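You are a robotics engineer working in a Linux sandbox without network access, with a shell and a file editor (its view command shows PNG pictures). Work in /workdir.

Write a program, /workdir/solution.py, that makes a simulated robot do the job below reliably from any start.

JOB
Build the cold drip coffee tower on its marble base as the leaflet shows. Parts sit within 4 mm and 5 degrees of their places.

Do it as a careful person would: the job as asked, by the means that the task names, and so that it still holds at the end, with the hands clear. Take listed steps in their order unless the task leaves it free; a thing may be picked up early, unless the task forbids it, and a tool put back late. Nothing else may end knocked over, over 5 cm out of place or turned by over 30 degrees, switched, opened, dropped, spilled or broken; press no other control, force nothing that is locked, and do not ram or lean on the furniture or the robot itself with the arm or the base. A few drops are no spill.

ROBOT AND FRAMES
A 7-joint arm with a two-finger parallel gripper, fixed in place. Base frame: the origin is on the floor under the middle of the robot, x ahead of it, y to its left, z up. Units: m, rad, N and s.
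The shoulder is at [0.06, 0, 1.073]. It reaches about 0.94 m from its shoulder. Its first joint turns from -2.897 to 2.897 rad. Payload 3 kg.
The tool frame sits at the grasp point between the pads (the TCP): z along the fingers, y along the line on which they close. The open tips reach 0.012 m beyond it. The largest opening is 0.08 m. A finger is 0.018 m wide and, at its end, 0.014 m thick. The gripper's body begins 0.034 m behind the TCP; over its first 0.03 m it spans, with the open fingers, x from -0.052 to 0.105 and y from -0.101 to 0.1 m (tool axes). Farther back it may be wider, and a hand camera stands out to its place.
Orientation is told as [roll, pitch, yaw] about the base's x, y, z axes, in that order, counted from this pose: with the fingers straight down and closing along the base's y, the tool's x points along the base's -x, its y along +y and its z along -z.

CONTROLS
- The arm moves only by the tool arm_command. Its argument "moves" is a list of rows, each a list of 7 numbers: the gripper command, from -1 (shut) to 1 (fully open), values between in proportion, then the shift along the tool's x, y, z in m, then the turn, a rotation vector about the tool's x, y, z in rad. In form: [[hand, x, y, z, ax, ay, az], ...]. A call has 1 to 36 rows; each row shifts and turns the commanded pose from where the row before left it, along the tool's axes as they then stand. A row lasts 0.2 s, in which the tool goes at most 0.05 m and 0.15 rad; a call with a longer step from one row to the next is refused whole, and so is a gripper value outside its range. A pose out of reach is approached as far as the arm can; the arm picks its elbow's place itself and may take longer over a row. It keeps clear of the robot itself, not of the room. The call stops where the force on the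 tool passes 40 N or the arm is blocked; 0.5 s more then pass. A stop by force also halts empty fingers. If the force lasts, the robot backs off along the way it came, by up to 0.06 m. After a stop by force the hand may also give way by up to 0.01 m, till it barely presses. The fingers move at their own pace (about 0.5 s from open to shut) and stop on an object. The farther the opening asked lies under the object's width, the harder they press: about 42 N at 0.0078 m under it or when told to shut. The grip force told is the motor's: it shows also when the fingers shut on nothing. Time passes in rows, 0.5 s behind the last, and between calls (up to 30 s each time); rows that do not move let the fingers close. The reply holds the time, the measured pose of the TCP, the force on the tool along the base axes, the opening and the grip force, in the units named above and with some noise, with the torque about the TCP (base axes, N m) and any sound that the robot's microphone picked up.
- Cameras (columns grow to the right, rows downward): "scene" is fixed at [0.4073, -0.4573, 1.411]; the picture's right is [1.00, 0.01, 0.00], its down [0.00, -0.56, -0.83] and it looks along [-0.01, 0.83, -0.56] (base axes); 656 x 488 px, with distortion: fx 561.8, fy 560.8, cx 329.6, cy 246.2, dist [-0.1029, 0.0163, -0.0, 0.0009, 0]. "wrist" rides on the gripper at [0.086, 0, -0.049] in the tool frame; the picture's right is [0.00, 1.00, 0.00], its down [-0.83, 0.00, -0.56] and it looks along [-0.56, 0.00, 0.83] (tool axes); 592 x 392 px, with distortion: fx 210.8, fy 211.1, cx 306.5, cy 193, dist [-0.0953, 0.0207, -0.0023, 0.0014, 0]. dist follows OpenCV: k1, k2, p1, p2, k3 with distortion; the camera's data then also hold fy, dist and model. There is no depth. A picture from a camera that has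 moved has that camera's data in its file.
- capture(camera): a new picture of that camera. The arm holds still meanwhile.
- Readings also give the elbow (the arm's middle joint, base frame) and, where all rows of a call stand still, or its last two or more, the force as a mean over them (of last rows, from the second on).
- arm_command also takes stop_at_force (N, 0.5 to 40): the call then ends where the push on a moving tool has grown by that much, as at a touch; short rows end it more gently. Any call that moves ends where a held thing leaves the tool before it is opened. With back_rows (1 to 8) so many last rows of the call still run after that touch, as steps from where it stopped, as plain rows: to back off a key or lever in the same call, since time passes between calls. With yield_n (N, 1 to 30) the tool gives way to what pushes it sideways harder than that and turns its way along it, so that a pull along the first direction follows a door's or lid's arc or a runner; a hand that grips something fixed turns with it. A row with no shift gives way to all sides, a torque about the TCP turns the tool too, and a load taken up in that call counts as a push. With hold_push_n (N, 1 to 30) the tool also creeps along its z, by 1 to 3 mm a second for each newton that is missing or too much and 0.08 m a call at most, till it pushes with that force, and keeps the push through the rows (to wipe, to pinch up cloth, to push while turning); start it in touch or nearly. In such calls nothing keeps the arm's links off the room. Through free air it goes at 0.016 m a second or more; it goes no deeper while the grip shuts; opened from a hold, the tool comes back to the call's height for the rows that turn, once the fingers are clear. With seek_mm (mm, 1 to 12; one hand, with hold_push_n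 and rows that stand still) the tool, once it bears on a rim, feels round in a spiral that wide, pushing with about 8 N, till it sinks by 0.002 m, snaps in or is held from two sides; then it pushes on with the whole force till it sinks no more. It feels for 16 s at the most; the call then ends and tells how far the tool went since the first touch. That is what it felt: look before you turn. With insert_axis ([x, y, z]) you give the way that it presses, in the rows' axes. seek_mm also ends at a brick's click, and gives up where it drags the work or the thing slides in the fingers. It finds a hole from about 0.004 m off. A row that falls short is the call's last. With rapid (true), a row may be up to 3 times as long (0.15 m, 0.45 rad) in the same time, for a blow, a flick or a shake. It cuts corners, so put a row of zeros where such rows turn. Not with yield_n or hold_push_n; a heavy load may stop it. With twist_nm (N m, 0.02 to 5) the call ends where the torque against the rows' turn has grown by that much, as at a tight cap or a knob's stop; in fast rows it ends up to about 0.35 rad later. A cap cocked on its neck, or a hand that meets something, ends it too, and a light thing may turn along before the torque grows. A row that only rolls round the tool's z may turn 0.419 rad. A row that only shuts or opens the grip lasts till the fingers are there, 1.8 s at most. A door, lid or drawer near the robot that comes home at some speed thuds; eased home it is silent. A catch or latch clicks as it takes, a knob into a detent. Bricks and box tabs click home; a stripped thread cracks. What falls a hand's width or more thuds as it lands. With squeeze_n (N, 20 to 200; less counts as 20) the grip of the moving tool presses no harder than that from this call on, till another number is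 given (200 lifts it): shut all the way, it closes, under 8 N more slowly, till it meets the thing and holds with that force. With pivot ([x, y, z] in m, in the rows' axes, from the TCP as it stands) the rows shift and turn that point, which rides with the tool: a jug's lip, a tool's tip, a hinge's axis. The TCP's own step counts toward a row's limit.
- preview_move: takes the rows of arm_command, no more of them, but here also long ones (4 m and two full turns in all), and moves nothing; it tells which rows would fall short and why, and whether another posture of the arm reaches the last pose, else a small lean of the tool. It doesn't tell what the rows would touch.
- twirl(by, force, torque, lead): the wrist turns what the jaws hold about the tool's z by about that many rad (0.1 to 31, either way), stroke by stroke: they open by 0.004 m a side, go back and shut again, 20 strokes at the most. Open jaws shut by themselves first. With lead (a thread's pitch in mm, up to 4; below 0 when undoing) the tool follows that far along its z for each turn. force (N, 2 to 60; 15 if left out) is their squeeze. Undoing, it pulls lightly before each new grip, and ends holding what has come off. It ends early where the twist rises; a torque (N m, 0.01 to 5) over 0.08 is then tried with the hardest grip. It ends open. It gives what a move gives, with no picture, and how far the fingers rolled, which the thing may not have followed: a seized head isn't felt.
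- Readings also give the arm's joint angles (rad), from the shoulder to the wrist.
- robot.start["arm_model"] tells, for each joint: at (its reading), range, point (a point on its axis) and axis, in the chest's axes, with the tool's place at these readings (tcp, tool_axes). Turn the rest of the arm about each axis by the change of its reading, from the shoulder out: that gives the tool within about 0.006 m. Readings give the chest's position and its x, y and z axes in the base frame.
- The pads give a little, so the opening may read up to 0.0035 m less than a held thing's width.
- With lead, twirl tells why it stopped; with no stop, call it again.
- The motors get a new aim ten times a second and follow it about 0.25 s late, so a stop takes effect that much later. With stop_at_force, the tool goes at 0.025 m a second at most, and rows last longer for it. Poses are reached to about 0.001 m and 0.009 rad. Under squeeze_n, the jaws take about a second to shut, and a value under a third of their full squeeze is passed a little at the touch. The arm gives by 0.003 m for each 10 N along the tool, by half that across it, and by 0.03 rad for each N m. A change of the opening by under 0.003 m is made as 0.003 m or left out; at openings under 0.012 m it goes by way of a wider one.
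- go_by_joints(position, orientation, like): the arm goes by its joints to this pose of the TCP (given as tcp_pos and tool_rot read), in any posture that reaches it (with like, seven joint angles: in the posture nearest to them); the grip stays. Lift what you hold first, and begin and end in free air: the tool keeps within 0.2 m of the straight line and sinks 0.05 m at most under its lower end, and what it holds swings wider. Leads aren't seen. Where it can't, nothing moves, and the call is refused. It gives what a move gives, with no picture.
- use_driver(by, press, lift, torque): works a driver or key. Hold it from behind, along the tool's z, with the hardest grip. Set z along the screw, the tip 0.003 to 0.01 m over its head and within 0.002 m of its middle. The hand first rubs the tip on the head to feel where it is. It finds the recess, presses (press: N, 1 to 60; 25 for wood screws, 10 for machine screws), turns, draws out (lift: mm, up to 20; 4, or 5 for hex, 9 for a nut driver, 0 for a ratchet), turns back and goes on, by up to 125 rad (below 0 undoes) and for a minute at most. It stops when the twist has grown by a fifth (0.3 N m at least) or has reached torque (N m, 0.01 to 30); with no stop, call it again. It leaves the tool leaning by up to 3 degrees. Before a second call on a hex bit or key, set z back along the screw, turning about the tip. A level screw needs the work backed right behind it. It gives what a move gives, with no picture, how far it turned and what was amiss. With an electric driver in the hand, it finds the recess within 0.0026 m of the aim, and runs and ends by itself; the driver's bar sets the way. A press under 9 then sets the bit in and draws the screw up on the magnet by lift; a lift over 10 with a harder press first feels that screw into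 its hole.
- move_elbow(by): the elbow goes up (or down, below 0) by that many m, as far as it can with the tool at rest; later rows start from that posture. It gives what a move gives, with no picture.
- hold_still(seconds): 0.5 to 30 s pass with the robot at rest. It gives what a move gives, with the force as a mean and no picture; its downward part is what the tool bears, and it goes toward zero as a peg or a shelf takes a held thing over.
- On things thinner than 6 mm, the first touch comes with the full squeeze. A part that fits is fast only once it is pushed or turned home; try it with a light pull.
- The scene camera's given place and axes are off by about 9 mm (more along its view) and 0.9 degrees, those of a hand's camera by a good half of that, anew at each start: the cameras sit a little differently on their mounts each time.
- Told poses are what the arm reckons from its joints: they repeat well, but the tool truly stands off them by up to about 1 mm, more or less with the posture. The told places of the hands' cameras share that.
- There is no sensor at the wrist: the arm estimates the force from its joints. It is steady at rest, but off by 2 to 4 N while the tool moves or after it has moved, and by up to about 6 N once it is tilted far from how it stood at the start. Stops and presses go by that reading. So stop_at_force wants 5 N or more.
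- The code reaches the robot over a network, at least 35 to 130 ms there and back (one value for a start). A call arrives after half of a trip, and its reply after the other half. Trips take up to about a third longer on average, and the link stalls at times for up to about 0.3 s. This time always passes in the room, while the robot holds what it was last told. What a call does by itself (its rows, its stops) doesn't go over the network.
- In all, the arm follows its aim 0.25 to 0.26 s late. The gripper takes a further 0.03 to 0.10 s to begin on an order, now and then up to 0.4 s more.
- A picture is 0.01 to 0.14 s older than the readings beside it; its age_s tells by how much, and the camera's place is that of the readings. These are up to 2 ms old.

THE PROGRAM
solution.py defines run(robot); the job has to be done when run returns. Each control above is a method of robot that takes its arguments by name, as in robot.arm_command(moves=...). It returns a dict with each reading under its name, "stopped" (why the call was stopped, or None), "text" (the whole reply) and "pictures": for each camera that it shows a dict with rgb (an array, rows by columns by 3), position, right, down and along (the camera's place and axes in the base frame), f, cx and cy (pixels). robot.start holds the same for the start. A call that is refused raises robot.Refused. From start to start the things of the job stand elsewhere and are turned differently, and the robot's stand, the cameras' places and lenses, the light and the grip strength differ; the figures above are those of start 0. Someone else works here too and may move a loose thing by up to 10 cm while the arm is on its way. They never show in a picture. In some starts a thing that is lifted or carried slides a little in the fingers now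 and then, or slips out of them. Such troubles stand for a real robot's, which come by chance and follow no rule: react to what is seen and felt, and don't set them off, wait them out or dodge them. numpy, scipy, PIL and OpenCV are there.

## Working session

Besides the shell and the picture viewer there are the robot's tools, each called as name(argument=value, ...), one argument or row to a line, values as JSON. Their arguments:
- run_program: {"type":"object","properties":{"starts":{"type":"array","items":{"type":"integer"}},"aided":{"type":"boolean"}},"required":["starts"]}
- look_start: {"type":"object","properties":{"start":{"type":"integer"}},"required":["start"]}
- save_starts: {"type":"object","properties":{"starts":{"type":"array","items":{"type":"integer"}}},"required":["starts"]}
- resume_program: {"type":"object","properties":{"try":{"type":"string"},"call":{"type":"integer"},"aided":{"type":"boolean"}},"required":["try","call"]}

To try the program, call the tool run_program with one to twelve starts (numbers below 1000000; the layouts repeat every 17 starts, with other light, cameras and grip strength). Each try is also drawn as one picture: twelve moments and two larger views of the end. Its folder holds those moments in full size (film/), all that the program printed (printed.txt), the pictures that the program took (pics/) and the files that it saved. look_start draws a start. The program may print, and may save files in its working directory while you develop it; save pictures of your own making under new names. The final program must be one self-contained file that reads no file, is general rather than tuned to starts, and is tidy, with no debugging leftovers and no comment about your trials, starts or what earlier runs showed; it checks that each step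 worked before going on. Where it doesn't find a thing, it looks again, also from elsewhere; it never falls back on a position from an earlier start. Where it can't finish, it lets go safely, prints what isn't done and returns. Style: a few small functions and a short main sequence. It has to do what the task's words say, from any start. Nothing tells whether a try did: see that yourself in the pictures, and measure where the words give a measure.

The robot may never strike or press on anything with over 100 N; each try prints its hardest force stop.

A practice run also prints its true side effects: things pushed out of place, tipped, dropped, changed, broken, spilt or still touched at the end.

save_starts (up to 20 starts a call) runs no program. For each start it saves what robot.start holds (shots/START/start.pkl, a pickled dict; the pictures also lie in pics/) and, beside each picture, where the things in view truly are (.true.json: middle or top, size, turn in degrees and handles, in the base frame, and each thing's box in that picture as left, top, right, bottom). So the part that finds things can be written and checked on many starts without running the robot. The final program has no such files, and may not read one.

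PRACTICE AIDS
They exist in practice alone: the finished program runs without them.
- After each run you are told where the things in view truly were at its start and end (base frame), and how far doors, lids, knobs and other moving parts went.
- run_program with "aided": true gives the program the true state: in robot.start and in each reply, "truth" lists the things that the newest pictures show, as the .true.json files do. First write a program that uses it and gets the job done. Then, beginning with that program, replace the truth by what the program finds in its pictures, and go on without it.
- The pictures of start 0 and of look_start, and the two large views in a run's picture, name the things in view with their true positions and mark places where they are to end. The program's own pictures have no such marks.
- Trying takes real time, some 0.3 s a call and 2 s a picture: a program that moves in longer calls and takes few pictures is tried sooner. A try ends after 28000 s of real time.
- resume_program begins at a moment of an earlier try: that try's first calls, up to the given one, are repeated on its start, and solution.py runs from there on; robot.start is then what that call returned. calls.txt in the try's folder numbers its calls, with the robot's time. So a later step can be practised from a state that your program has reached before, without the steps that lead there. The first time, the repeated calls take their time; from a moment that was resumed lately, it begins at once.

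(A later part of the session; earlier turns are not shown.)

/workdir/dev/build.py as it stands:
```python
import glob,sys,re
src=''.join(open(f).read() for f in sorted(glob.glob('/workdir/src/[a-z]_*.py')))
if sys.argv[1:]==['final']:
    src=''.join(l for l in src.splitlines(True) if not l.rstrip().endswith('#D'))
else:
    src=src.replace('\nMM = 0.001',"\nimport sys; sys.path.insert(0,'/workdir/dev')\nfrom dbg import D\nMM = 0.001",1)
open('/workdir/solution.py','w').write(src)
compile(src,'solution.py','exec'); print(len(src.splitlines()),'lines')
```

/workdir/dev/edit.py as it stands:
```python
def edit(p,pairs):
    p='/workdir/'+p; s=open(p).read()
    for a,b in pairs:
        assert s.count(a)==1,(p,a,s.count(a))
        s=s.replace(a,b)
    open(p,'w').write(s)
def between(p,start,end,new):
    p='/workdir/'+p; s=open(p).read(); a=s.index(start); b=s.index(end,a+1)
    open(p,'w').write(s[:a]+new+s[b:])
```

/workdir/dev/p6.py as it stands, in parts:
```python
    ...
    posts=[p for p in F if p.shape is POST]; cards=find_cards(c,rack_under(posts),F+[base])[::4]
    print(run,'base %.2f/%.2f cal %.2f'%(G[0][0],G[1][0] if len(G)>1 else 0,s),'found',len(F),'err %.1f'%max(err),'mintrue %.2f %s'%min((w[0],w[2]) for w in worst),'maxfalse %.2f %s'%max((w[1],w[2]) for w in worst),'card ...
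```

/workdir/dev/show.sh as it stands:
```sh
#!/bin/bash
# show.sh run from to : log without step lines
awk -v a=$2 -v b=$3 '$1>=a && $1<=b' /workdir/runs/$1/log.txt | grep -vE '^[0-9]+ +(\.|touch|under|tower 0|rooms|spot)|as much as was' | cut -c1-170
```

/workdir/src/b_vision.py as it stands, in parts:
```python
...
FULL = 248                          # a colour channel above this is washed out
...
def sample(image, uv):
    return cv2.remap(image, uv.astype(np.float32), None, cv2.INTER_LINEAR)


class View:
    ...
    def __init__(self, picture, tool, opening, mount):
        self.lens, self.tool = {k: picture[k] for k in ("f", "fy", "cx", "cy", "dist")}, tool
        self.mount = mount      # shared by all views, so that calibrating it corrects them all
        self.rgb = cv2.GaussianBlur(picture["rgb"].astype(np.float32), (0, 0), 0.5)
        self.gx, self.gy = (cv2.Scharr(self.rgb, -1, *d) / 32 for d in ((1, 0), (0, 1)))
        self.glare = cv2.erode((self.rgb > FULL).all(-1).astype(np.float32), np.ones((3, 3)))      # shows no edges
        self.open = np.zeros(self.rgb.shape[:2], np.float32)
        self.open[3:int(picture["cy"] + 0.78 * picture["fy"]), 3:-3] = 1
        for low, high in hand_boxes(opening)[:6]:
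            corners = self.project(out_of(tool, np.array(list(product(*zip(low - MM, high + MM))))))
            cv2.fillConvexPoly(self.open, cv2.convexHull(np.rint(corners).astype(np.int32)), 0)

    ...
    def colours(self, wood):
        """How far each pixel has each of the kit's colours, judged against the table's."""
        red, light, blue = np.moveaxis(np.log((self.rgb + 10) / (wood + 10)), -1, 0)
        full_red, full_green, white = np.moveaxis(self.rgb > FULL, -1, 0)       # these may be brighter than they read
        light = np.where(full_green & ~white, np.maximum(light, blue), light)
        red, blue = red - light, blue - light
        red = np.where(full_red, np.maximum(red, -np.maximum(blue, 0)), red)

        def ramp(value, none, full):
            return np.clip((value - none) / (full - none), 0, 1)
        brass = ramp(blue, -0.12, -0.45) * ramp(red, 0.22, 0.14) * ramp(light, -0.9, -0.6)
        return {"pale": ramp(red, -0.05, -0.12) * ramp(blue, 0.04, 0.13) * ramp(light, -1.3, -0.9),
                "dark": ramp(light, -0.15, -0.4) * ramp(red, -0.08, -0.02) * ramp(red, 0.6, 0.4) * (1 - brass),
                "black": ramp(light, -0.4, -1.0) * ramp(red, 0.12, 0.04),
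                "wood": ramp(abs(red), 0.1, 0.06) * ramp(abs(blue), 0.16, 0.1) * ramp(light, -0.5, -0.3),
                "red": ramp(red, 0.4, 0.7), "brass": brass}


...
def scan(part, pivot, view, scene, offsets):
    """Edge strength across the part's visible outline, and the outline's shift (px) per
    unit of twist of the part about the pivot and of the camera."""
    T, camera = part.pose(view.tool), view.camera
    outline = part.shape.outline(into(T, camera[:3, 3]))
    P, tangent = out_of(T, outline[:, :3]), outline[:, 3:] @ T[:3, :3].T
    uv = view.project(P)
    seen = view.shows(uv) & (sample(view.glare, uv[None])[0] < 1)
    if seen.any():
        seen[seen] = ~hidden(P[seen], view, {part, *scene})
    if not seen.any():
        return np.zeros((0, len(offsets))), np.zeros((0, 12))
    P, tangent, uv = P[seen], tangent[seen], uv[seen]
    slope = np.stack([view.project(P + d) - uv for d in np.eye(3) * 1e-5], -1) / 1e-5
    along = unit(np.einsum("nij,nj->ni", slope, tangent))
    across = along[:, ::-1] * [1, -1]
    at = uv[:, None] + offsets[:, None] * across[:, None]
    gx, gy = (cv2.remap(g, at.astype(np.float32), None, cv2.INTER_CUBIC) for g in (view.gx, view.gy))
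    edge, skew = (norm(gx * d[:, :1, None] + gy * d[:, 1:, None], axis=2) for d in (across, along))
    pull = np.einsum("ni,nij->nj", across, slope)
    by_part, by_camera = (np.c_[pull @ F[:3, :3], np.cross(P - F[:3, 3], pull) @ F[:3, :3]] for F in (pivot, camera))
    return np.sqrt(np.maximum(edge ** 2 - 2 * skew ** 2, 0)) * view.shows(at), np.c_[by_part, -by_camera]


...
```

```bash
cd /workdir && python3 - <<'E'
import sys; sys.path.insert(0,'dev')
from edit import edit
edit('src/b_vision.py',[("""        self.gx, self.gy = (cv2.Scharr(self.rgb, -1, *d) / 32 for d in ((1, 0), (0, 1)))
        self.glare = cv2.erode((self.rgb > FULL).all(-1).astype(np.float32), np.ones((3, 3)))      # shows no edges
""","""        self.channels = (cv2.erode(self.rgb, np.ones((3, 3))) < FULL).sum(-1, np.float32)      # that can show edges
        gain = 3 / np.maximum(self.channels, 1)[..., None]
        self.gx, self.gy = (gain * cv2.Scharr(self.rgb, -1, *d) / 32 for d in ((1, 0), (0, 1)))
"""),
("""(sample(view.glare, uv[None])[0] < 1)""","""(sample(view.channels, uv[None])[0] > 0)"""),
("full_green & ~white, np","full_green & ~white & (blue < 0.2), np")])
E
cd dev && OMP_NUM_THREADS=1 timeout 500 python3 p5.py; sed -i "s/'cards',len(cards)/'bowl %.2f %.2f'%worst[-1][:2],'cards',len(cards)/" p6.py
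R="023_start114 027_start129 032_start151 035_start166 032_start150 036_start175"; R2="034_start160 037_start185 035_start167 022_start101 036_start184 037_start192"
(OMP_NUM_THREADS=1 timeout 500 python3 p6.py $R > ../tmp/new1.txt 2>&1 &) ; OMP_NUM_THREADS=1 timeout 500 python3 p6.py $R2 > ../tmp/new2.txt 2>&1; sleep 8; cat ../tmp/new1.txt ../tmp/new2.txt
```

```text
cal 0.39033732984497543 [0.5627 0.1217 0.7396]
dish rank 0 like 0.87 off 2 ev 0.38 -> 1 [0.29 0.25 0.37 0.3  0.36]
bowl rank 0 like 0.35 off 7 ev 0.30 -> 1 [0.2  0.34 0.31 0.23 0.29]
cup rank 3 like 0.35 off 1 ev 0.41 -> 1 [0.43 0.36  nan 0.34  nan]
carafe rank 1 like 0.39 off 1 ev 0.44 -> 0 [0.39 0.49 0.46 0.39 0.44]
filter rank 0 like 0.89 off 2 ev 0.51 -> 1 [0.38 0.53 0.87 0.44 0.43]
dish rank 0 like 0.84 off 2 ev 0.38 -> 1 [0.38 0.37 0.33 0.46 0.39]
bowl rank 0 like 0.41 off 3 ev 0.32 -> 1 [0.3  0.25 0.33 0.29 0.29]
cup rank 0 like 0.50 off 1 ev 0.44 -> 1 [0.44 0.32  nan 0.26  nan]
carafe rank 0 like 0.35 off 1 ev 0.44 -> 1 [0.35 0.44 0.45  nan 0.39]
filter rank 0 like 0.89 off 2 ev 0.41 -> 1 [0.41 0.38 0.4   nan 0.36]
dish rank 0 like 0.78 off 2 ev 0.31 -> 0 [0.33 0.34  nan 0.27 0.25]
bowl rank 4 like 0.35 off 5 ev 0.30 -> 1 [0.26 0.27 0.31  nan 0.32]
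cup rank 0 like 0.53 off 1 ev 0.41 -> 1 [0.41 0.37 0.35  nan 0.43]
carafe rank 3 like 0.28 off 1 ev 0.42 -> 0 [0.29 0.12 0.47 0.62 0.47]
filter rank 0 like 0.86 off 2 ev 0.48 -> 1 [0.39 0.39 0.49 0.52  nan]
023_start114 base 0.73/0.25 cal 0.66 found 15 err 1.2 mintrue 0.37 bowl maxfalse 0.19 dish bowl 0.37 0.15 cards 2 spots 39
027_start129 base 0.67/0.21 cal 0.63 found 15 err 0.8 mintrue 0.33 bowl maxfalse 0.19 needle bowl 0.33 0.15 cards 2 spots 48
032_start151 base 0.64/0.25 cal 0.69 found 15 err 1.4 mintrue 0.35 bowl maxfalse 0.19 filter bowl 0.35 0.17 cards 2 spots 54
035_start166 base 0.68/0.27 cal 0.63 found 15 err 1.2 mintrue 0.34 bowl maxfalse 0.23 post bowl 0.34 0.13 cards 2 spots 56
032_start150 base 0.47/0.21 cal 0.50 found 15 err 1.8 mintrue 0.30 bowl maxfalse 0.21 post bowl 0.30 0.14 cards 2 spots 66
036_start175 base 0.67/0.31 cal 0.66 found 15 err 1.3 mintrue 0.29 filter maxfalse 0.18 dish bowl 0.34 0.14 cards 2 spots 41
034_start160 base 0.63/0.32 cal 0.68 found 15 err 0.9 mintrue 0.34 bowl maxfalse 0.23 filter bowl 0.34 0.15 cards 2 spots 48
037_start185 base 0.66/0.26 cal 0.65 found 15 err 1.8 mintrue 0.31 bowl maxfalse 0.22 needle bowl 0.31 0.10 cards 2 spots 56
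035_start167 base 0.43/0.20 cal 0.66 found 15 err 1.4 mintrue 0.35 bowl maxfalse 0.20 filter bowl 0.35 0.12 cards 2 spots 69
022_start101 base 0.75/0.31 cal 0.59 found 15 err 0.8 mintrue 0.30 bowl maxfalse 0.27 filter bowl 0.30 0.16 cards 2 spots 57
036_start184 base 0.48/0.22 cal 0.63 found 15 err 1.9 mintrue 0.29 bowl maxfalse 0.16 finial bowl 0.29 0.13 cards 2 spots 71
037_start192 base 0.64/0.33 cal 0.71 found 15 err 1.1 mintrue 0.34 filter maxfalse 0.18 dish bowl 0.38 0.13 cards 2 spots 42
```

```bash
cd /workdir && cat dev/drops.json && python3 dev/build.py
```

```text
{}
1431 lines
```

run_program(
  starts=[189,1056,1102,1072,1068],
  aided=true,
)

```text
start 189: the program ran to its end; ended at 1058 s after 771 calls; force stops 0; side effects: none; picture: runs/044_start189/film.png
truly, at the start (base frame, m): marble tower base middle [0.563, 0.122, 0.758], turned -94.0 degrees; walnut post middle [0.657, -0.055, 0.81], turned -90.0 degrees; walnut post middle [0.657, -0.105, 0.81], turned -90.0 degrees; walnut post middle [0.657, -0.155, 0.81], turned -90.0 degrees; walnut post middle [0.657, -0.205, 0.81], turned -90.0 degrees; walnut ring shelf middle [0.513, -0.177, 0.746], turned -89.0 degrees; brass finial middle [0.457, 0.176, 0.766], turned -62.0 degrees; walnut ring shelf middle [0.408, -0.104, 0.746], turned -85.0 degrees; brass finial middle [0.603, -0.105, 0.768], turned -90.0 degrees; small glass carafe middle [0.577, 0.354, 0.781], turned 77.0 degrees; glass grounds cup middle [0.378, 0.116, 0.776], turned -145.0 degrees; steel filter disc middle [0.413, 0.291, 0.768], turned -94.0 degrees; white drip dish middle [0.383, 0.439, 0.749], turned 166.0 degrees; glass water bowl middle [0.617, 0.529, 0.782], turned -146.0 degrees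; red valve needle middle [0.603, -0.18, 0.775], turned -90.0 degrees; walnut tower lid middle [0.442, 0.558, 0.756], turned -81.0 degrees
truly, at the end (base frame, m): marble tower base middle [0.563, 0.122, 0.758], turned -94.0 degrees; walnut post middle [0.569, 0.206, 0.812], turned 17.0 degrees; walnut post middle [0.556, 0.037, 0.934], turned -76.0 degrees; walnut post middle [0.569, 0.206, 0.934], turned -92.0 degrees; walnut post middle [0.556, 0.037, 0.812], turned -89.0 degrees; walnut ring shelf middle [0.563, 0.122, 1.008], turned -94.0 degrees; brass finial middle [0.569, 0.206, 1.014], turned -46.0 degrees; walnut ring shelf middle [0.562, 0.122, 0.886], turned -94.0 degrees; brass finial middle [0.556, 0.037, 1.014], turned -30.0 degrees; small glass carafe middle [0.562, 0.122, 0.811], turned 63.0 degrees; glass grounds cup middle [0.562, 0.121, 0.894], turned -144.0 degrees; steel filter disc middle [0.562, 0.122, 0.89], turned -125.0 degrees; white drip dish middle [0.562, 0.121, 0.932], turned 124.0 degrees; glass water bowl middle [0.562, 0.122, 1.034], turned -176.0 degrees; red valve needle middle [0.562, 0.123, 1.031], turned -61.0 degrees; walnut tower lid middle [0.562, 0.122, 1.086], turned -128.0 degrees

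start 1056: the program ran to its end; ended at 915 s after 693 calls; force stops 0; side effects: none; picture: runs/044_start1056/film.png
truly, at the start (base frame, m): marble tower base middle [0.563, 0.122, 0.758], turned -94.0 degrees; walnut post middle [0.657, -0.055, 0.81], turned -90.0 degrees; walnut post middle [0.657, -0.105, 0.81], turned -90.0 degrees; walnut post middle [0.657, -0.155, 0.81], turned -90.0 degrees; walnut post middle [0.657, -0.205, 0.81], turned -90.0 degrees; walnut ring shelf middle [0.513, -0.177, 0.746], turned -89.0 degrees; brass finial middle [0.457, 0.176, 0.766], turned -62.0 degrees; walnut ring shelf middle [0.408, -0.103, 0.746], turned -85.0 degrees; brass finial middle [0.603, -0.105, 0.768], turned -90.0 degrees; small glass carafe middle [0.577, 0.355, 0.781], turned 77.0 degrees; glass grounds cup middle [0.378, 0.116, 0.776], turned -145.0 degrees; steel filter disc middle [0.413, 0.291, 0.768], turned -94.0 degrees; white drip dish middle [0.383, 0.439, 0.749], turned 166.0 degrees; glass water bowl middle [0.617, 0.53, 0.782], turned -146.0 degrees; red valve needle middle [0.603, -0.18, 0.775], turned -90.0 degrees; walnut tower lid middle [0.442, 0.559, 0.756], turned -81.0 degrees
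truly, at the end (base frame, m): marble tower base middle [0.563, 0.122, 0.758], turned -94.0 degrees; walnut post middle [0.556, 0.038, 0.934], turned -70.0 degrees; walnut post middle [0.569, 0.207, 0.934], turned -91.0 degrees; walnut post middle [0.556, 0.038, 0.812], turned -89.0 degrees; walnut post middle [0.569, 0.207, 0.812], turned -15.0 degrees; walnut ring shelf middle [0.563, 0.122, 1.008], turned -94.0 degrees; brass finial middle [0.556, 0.038, 1.014], turned -83.0 degrees; walnut ring shelf middle [0.562, 0.122, 0.886], turned -94.0 degrees; brass finial middle [0.569, 0.207, 1.014], turned -21.0 degrees; small glass carafe middle [0.562, 0.122, 0.811], turned 63.0 degrees; glass grounds cup middle [0.562, 0.123, 0.894], turned -143.0 degrees; steel filter disc middle [0.563, 0.123, 0.89], turned -123.0 degrees; white drip dish middle [0.563, 0.123, 0.932], turned 137.0 degrees; glass water bowl middle [0.564, 0.123, 1.034], turned 176.0 degrees; red valve needle middle [0.564, 0.123, 1.031], turned -60.0 degrees; walnut tower lid middle [0.564, 0.123, 1.086], turned -126.0 degrees

start 1102: the program ran to its end; ended at 956 s after 725 calls; force stops 0; side effects: none; picture: runs/044_start1102/film.png
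truly, at the start (base frame, m): marble tower base middle [0.38, 0.575, 0.758], turned 134.0 degrees; walnut post middle [0.562, 0.45, 0.81], turned -47.0 degrees; walnut post middle [0.596, 0.414, 0.81], turned -47.0 degrees; walnut post middle [0.631, 0.377, 0.81], turned -47.0 degrees; walnut post middle [0.665, 0.341, 0.81], turned -47.0 degrees; walnut ring shelf middle [0.505, 0.202, 0.746], turned 45.0 degrees; brass finial middle [0.262, 0.528, 0.766], turned 26.0 degrees; walnut ring shelf middle [0.313, 0.289, 0.746], turned 138.0 degrees; brass finial middle [0.306, 0.491, 0.766], turned -148.0 degrees; small glass carafe middle [0.133, 0.635, 0.781], turned 153.0 degrees; glass grounds cup middle [0.361, 0.413, 0.776], turned 168.0 degrees; steel filter disc middle [0.128, 0.492, 0.768], turned -24.0 degrees; white drip dish middle [0.019, 0.592, 0.749], turned -81.0 degrees; glass water bowl middle [0.151, 0.81, 0.782], turned -40.0 degrees; red valve needle middle [0.609, 0.322, 0.775], turned -47.0 degrees; walnut tower lid middle [-0.011, 0.732, 0.756], turned 128.0 degrees
truly, at the end (base frame, m): marble tower base middle [0.38, 0.575, 0.758], turned 134.0 degrees; walnut post middle [0.439, 0.513, 0.934], turned -30.0 degrees; walnut post middle [0.321, 0.636, 0.934], turned -60.0 degrees; walnut post middle [0.439, 0.513, 0.812], turned -78.0 degrees; walnut post middle [0.321, 0.636, 0.812], turned -62.0 degrees; walnut ring shelf middle [0.38, 0.575, 0.886], turned 133.0 degrees; brass finial middle [0.321, 0.636, 1.014], turned 87.0 degrees; walnut ring shelf middle [0.38, 0.575, 1.008], turned 134.0 degrees; brass finial middle [0.439, 0.513, 1.014], turned -150.0 degrees; small glass carafe middle [0.38, 0.575, 0.811], turned 123.0 degrees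; glass grounds cup middle [0.379, 0.574, 0.894], turned 167.0 degrees; steel filter disc middle [0.38, 0.574, 0.89], turned -53.0 degrees; white drip dish middle [0.379, 0.574, 0.932], turned -138.0 degrees; glass water bowl middle [0.381, 0.575, 1.034], turned -86.0 degrees; walnut tower lid middle [0.381, 0.575, 1.086], turned 98.0 degrees

start 1072: the program ran to its end; ended at 956 s after 706 calls; force stops 0; side effects: none; picture: runs/044_start1072/film.png
truly, at the start (base frame, m): marble tower base middle [0.284, 0.522, 0.758], turned -42.0 degrees; walnut post middle [0.576, 0.439, 0.81], turned -45.0 degrees; walnut post middle [0.612, 0.403, 0.81], turned -45.0 degrees; walnut post middle [0.647, 0.368, 0.81], turned -45.0 degrees; walnut post middle [0.683, 0.333, 0.81], turned -45.0 degrees; walnut ring shelf middle [0.534, 0.256, 0.746], turned -43.0 degrees; brass finial middle [0.495, 0.457, 0.766], turned -10.0 degrees; walnut ring shelf middle [0.423, 0.22, 0.746], turned -41.0 degrees; brass finial middle [0.701, 0.212, 0.766], turned 51.0 degrees; small glass carafe middle [0.319, 0.675, 0.781], turned 134.0 degrees; glass grounds cup middle [0.169, 0.437, 0.776], turned 72.0 degrees; steel filter disc middle [0.278, 0.36, 0.768], turned -178.0 degrees; white drip dish middle [0.032, 0.595, 0.749], turned -34.0 degrees; glass water bowl middle [0.155, 0.646, 0.782], turned 135.0 degrees; red valve needle middle [0.627, 0.312, 0.775], turned -45.0 degrees; walnut tower lid middle [0.078, 0.745, 0.756], turned 117.0 degrees
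truly, at the end (base frame, m): marble tower base middle [0.284, 0.522, 0.758], turned -42.0 degrees; walnut post middle [0.221, 0.579, 0.812], turned 60.0 degrees; walnut post middle [0.348, 0.465, 0.934], turned -29.0 degrees; walnut post middle [0.221, 0.579, 0.934], turned -60.0 degrees; walnut post middle [0.348, 0.466, 0.812], turned -101.0 degrees; walnut ring shelf middle [0.284, 0.522, 1.008], turned -42.0 degrees; brass finial middle [0.348, 0.465, 1.014], turned -52.0 degrees; walnut ring shelf middle [0.284, 0.522, 0.886], turned -42.0 degrees; brass finial middle [0.221, 0.579, 1.014], turned 114.0 degrees; small glass carafe middle [0.284, 0.523, 0.811], turned 134.0 degrees; glass grounds cup middle [0.283, 0.522, 0.894], turned 57.0 degrees; steel filter disc middle [0.283, 0.521, 0.89], turned -162.0 degrees; white drip dish middle [0.283, 0.523, 0.932], turned -37.0 degrees; glass water bowl middle [0.284, 0.522, 1.034], turned 117.0 degrees; red valve needle middle [0.285, 0.522, 1.031], turned 0.0 degrees; walnut tower lid middle [0.285, 0.522, 1.086], turned 102.0 degrees

start 1068: the program ran to its end; ended at 899 s after 690 calls; force stops 0; side effects: none; picture: runs/044_start1068/film.png
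truly, at the start (base frame, m): marble tower base middle [0.38, 0.575, 0.758], turned 134.0 degrees; walnut post middle [0.562, 0.45, 0.81], turned -47.0 degrees; walnut post middle [0.596, 0.414, 0.81], turned -47.0 degrees; walnut post middle [0.631, 0.377, 0.81], turned -47.0 degrees; walnut post middle [0.665, 0.341, 0.81], turned -47.0 degrees; walnut ring shelf middle [0.505, 0.202, 0.746], turned 45.0 degrees; brass finial middle [0.262, 0.528, 0.766], turned 26.0 degrees; walnut ring shelf middle [0.313, 0.289, 0.746], turned 138.0 degrees; brass finial middle [0.306, 0.491, 0.766], turned -148.0 degrees; small glass carafe middle [0.133, 0.635, 0.781], turned 153.0 degrees; glass grounds cup middle [0.361, 0.413, 0.776], turned 168.0 degrees; steel filter disc middle [0.128, 0.492, 0.768], turned -24.0 degrees; white drip dish middle [0.019, 0.592, 0.749], turned -81.0 degrees; glass water bowl middle [0.151, 0.81, 0.782], turned -40.0 degrees; red valve needle middle [0.609, 0.322, 0.775], turned -47.0 degrees; walnut tower lid middle [-0.011, 0.732, 0.756], turned 128.0 degrees
truly, at the end (base frame, m): marble tower base middle [0.38, 0.575, 0.758], turned 134.0 degrees; walnut post middle [0.439, 0.514, 0.934], turned -29.0 degrees; walnut post middle [0.32, 0.637, 0.934], turned -63.0 degrees; walnut post middle [0.438, 0.514, 0.812], turned -45.0 degrees; walnut post middle [0.321, 0.636, 0.812], turned -61.0 degrees; walnut ring shelf middle [0.38, 0.575, 0.886], turned 134.0 degrees; brass finial middle [0.32, 0.637, 1.014], turned 86.0 degrees; walnut ring shelf middle [0.379, 0.575, 1.008], turned 134.0 degrees; brass finial middle [0.439, 0.513, 1.014], turned -148.0 degrees; small glass carafe middle [0.38, 0.574, 0.811], turned 139.0 degrees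; glass grounds cup middle [0.379, 0.574, 0.894], turned -179.0 degrees; steel filter disc middle [0.38, 0.575, 0.89], turned -54.0 degrees; white drip dish middle [0.38, 0.574, 0.932], turned -106.0 degrees; glass water bowl middle [0.379, 0.575, 1.034], turned -85.0 degrees; red valve needle middle [0.38, 0.575, 1.031], turned -17.0 degrees; walnut tower lid middle [0.38, 0.575, 1.086], turned 99.0 degrees
```

```bash
cd /workdir; cat dev/verdict.py | head -30; python3 dev/verdict.py 044; grep -hE "TROUBLE|SLID|MOVE|passed" runs/044_*/log.txt | cut -c1-150; echo; dev/show.sh 044_start189 0 2000 | grep -E "calib|found|seen|held|placed|TROUB|STEP| tower" | awk '{printf "%s %s %s %s| ", $2,$3,$4,$5; if($2=="placed")print ""}'
```

```text
import sys,glob,re
for pat in sys.argv[1:]:
  for d in sorted(glob.glob(f'/workdir/runs/{pat}*')):
    L=open(d+'/log.txt').read().splitlines(); bad=[]
    for l in L:
        w=l.split()
        if len(w)>3 and w[1] in('seen','held','placed','under','tower') and '<' in l:
            e=[float(x) for x in re.search(r'<([^>]*)>',l).group(1).split()[:3]]
            if max(abs(e[0]),abs(e[1]))>2.2 or abs(e[2])>3.5: bad.append(l[:70])
    print(d[14:],'downs',sum(' down' in l for l in L),'picks',sum(' width' in l for l in L),bad[:4])
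044_start1056 downs 15 picks 15 []
044_start1068 downs 15 picks 15 []
044_start1072 downs 15 picks 15 []
044_start1102 downs 15 picks 16 []
044_start189 downs 17 picks 15 ['438  held 0.677 <1.8 2.5 -2.0> d[-0.03 0.08 2.90] tilt 0.3  ', '455  held 0.699 <1.8 2.3 -1.6> d[-0.25 0.06 -0.09] tilt 0.0  ']
210  held 0.733 <0.1 -0.7 -0.6 y0.1> d[1.54 0.35 0.62] tilt 0.5 SLID 
175  held 0.828 <-0.0 -0.8 0.0> d[5.69 -0.47 13.1] tilt 0.1 SLID 
334 TROUBLE the dish has slipped out of the fingers
579  held 0.441 <0.1 0.4 0.8> d[0.08 0.03 4.23] tilt 0.2 SLID 

calibrated 0.428 <-0.6 0.1| found ((needle <-0.9 -0.5| found ((bowl <1.0 0.1| STEP 1 carafe 29| seen 0.505 <0.3 0.4| seen 0.46 <0.3 0.5| held 0.56 <1.6 0.4| held 0.539 <1.2 0.0| placed 0.48 <0.1 0.2| 
STEP 2 post 12.4| seen 0.547 <-0.3 -0.5| seen 0.524 <-0.3 -0.4| held 0.687 <-0.1 0.6| held 0.713 <0.3 0.5| placed 0.512 <-0.0 0.3| 
STEP 3 post 10.7| seen 0.564 <-0.1 0.4| seen 0.592 <-0.3 0.3| held 0.739 <0.3 1.0| held 0.772 <-0.1 1.4| placed 0.595 <0.8 0.7| 
STEP 4 shelf 33.2| seen 0.795 <-0.2 0.5| seen 0.654 <0.1 0.3| held 0.669 <0.3 -0.4| held 0.657 <0.6 -0.6| placed 0.563 <-0.3 -0.0| 
STEP 5 cup 20.7| seen 0.444 <-0.1 -0.2| seen 0.483 <0.3 -0.3| held 0.419 <0.2 0.5| held 0.481 <0.9 0.0| placed 0.416 <0.3 0.2| 
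STEP 6 filter 27| seen 0.373 <-0.6 -0.3| seen 0.394 <-0.3 -0.3| held 0.561 <-0.2 0.4| held 0.556 <0.6 0.3| placed 0.419 <-0.9 0.7| 
STEP 7 dish 35.5| seen 0.659 <-1.1 -0.2| seen 0.677 <-0.6 -0.1| held 0.445 <-0.7 0.7| held 0.427 <-0.6 -0.1| placed 0.531 <-0.1 0.6| 
STEP 8 post 11| seen 0.596 <-0.1 0.6| seen 0.515 <0.0 0.6| held 0.655 <0.5 1.0| held 0.677 <1.8 2.5| held 0.687 <2.1 1.7| held 0.699 <1.8 2.3| placed 0.533 <0.5 1.6| 
STEP 9 post 21| seen 0.56 <1.3 -0.9| seen 0.6 <1.6 -0.8| held 0.625 <1.7 -0.1| held 0.63 <2.2 0.3| placed 0.457 <0.2 0.0| 
STEP 10 shelf 19.4| seen 0.801 <0.4 -0.4| seen 0.681 <0.4 -0.5| held 0.734 <0.4 -0.8| held 0.754 <0.5 -0.6| placed 0.526 <1.0 -0.7| 
STEP 11 finial 17.1| seen 0.515 <-1.1 0.2| seen 0.464 <-0.6 0.4| held 0.486 <0.3 0.2| held 0.439 <0.1 -0.1| placed 0.445 <0.9 0.6| 
STEP 12 finial 16.2| seen 0.608 <-0.5 0.4| seen 0.493 <-0.6 0.5| held 0.559 <-0.1 0.5| held 0.454 <-0.9 -0.0| placed 0.455 <0.3 -0.0| 
STEP 13 bowl 15.2| seen 0.358 <0.2 0.5| seen 0.271 <0.2 0.8| held 0.291 <-1.1 0.7| held 0.265 <0.2 0.2| placed 0.265 <0.5 0.5| 
STEP 14 needle 20| seen 0.456 <-0.2 -0.0| seen 0.483 <0.0 -0.2| held 0.661 <0.1 0.1| held 0.619 <0.8 0.5| placed 0.495 <0.4 -0.2| 
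STEP 15 lid 30.5| seen 0.625 <-0.5 -0.0| seen 0.412 <-0.5 0.3| held 0.519 <1.2 -0.0| held 0.523 <0.5 0.4| placed 0.411 <0.0 0.2| 
```

```bash
cd /workdir && python3 - <<'E'
import sys; sys.path.insert(0,'dev')
from edit import edit
edit('src/b_vision.py',[("""        self.channels = (cv2.erode(self.rgb, np.ones((3, 3))) < FULL).sum(-1, np.float32)      # that can show edges
        gain = 3 / np.maximum(self.channels, 1)[..., None]
""","""        self.channels = (cv2.erode(self.rgb, np.ones((3, 3))) < FULL).sum(-1, np.float32)
        gain = 3 / np.maximum(self.channels, 1)[..., None]      # edges show only in channels that are not washed out
"""),
("""        full_red, full_green, white = np.moveaxis(self.rgb > FULL, -1, 0)       # these may be brighter than they read
""","""        full_red, full_green, white = np.moveaxis(self.rgb > FULL, -1, 0)       # truly brighter than they read
""")])
E
python3 dev/build.py final; python3 dev/lint.py; rm -rf tmp/src_v8; cp -r src tmp/src_v8; cp solution.py tmp/solution_v8.py; sed -n '/^FULL/,/^def hidden/p' solution.py; grep -nE "#" solution.py | grep -iE "start|trial|run |try" ; grep -nE "\bD\.|open\(|pickle" solution.py
```

```text
1399 lines
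long pick 25
[]
FULL = 248                          # a colour channel above this is washed out
WOOD = np.array([1.5, 1.3, 1.0])    # the proportions of red, green and blue in light wood


def sample(image, uv):
    return cv2.remap(image, uv.astype(np.float32), None, cv2.INTER_LINEAR)


class View:
    """A wrist picture and the tool's pose and opening when it was taken."""

    def __init__(self, picture, tool, opening, mount):
        self.lens, self.tool = {k: picture[k] for k in ("f", "fy", "cx", "cy", "dist")}, tool
        self.mount = mount      # shared by all views, so that calibrating it corrects them all
        self.rgb = cv2.GaussianBlur(picture["rgb"].astype(np.float32), (0, 0), 0.5)
        self.channels = (cv2.erode(self.rgb, np.ones((3, 3))) < FULL).sum(-1, np.float32)
        gain = 3 / np.maximum(self.channels, 1)[..., None]      # edges show only in channels that are not washed out
        self.gx, self.gy = (gain * cv2.Scharr(self.rgb, -1, *d) / 32 for d in ((1, 0), (0, 1)))
        self.open = np.zeros(self.rgb.shape[:2], np.float32)
        self.open[3:int(picture["cy"] + 0.78 * picture["fy"]), 3:-3] = 1
        for low, high in hand_boxes(opening)[:6]:
            corners = self.project(out_of(tool, np.array(list(product(*zip(low - MM, high + MM))))))
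            cv2.fillConvexPoly(self.open, cv2.convexHull(np.rint(corners).astype(np.int32)), 0)

    @property
    def camera(self):
        return self.tool @ self.mount

    def project(self, P):
        Q = into(self.camera, P)
        x, y = (np.clip(Q[..., i] / np.maximum(Q[..., 2], 1e-4), -2.5, 2.5) for i in (0, 1))
        k1, k2, p1, p2, k3 = self.lens["dist"]
        r = x * x + y * y
        scale = 1 + r * (k1 + r * (k2 + r * k3))
        u = x * scale + 2 * p1 * x * y + p2 * (r + 2 * x * x)
        v = y * scale + 2 * p2 * x * y + p1 * (r + 2 * y * y)
        return np.stack([self.lens["f"] * u + self.lens["cx"], self.lens["fy"] * v + self.lens["cy"]], -1)

    def shows(self, uv):
        return sample(self.open, uv.reshape(len(uv), -1, 2)).reshape(uv.shape[:-1]) > 0.99

    def pixels(self, P):
        uv = self.project(P)
        return sample(self.rgb, uv)[self.shows(uv)]

    def colours(self, wood):
        """How far each pixel has each of the kit's colours, judged against the table's."""
        red, light, blue = np.moveaxis(np.log((self.rgb + 10) / (wood + 10)), -1, 0)
        full_red, full_green, white = np.moveaxis(self.rgb > FULL, -1, 0)       # truly brighter than they read
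        light = np.where(full_green & ~white & (blue < 0.2), np.maximum(light, blue), light)
        red, blue = red - light, blue - light
        red = np.where(full_red, np.maximum(red, -np.maximum(blue, 0)), red)

        def ramp(value, none, full):
            return np.clip((value - none) / (full - none), 0, 1)
        brass = ramp(blue, -0.12, -0.45) * ramp(red, 0.22, 0.14) * ramp(light, -0.9, -0.6)
        return {"pale": ramp(red, -0.05, -0.12) * ramp(blue, 0.04, 0.13) * ramp(light, -1.3, -0.9),
                "dark": ramp(light, -0.15, -0.4) * ramp(red, -0.08, -0.02) * ramp(red, 0.6, 0.4) * (1 - brass),
                "black": ramp(light, -0.4, -1.0) * ramp(red, 0.12, 0.04),
                "wood": ramp(abs(red), 0.1, 0.06) * ramp(abs(blue), 0.16, 0.1) * ramp(light, -0.5, -0.3),
                "red": ramp(red, 0.4, 0.7), "brass": brass}


def hidden(P, view, scene):
```

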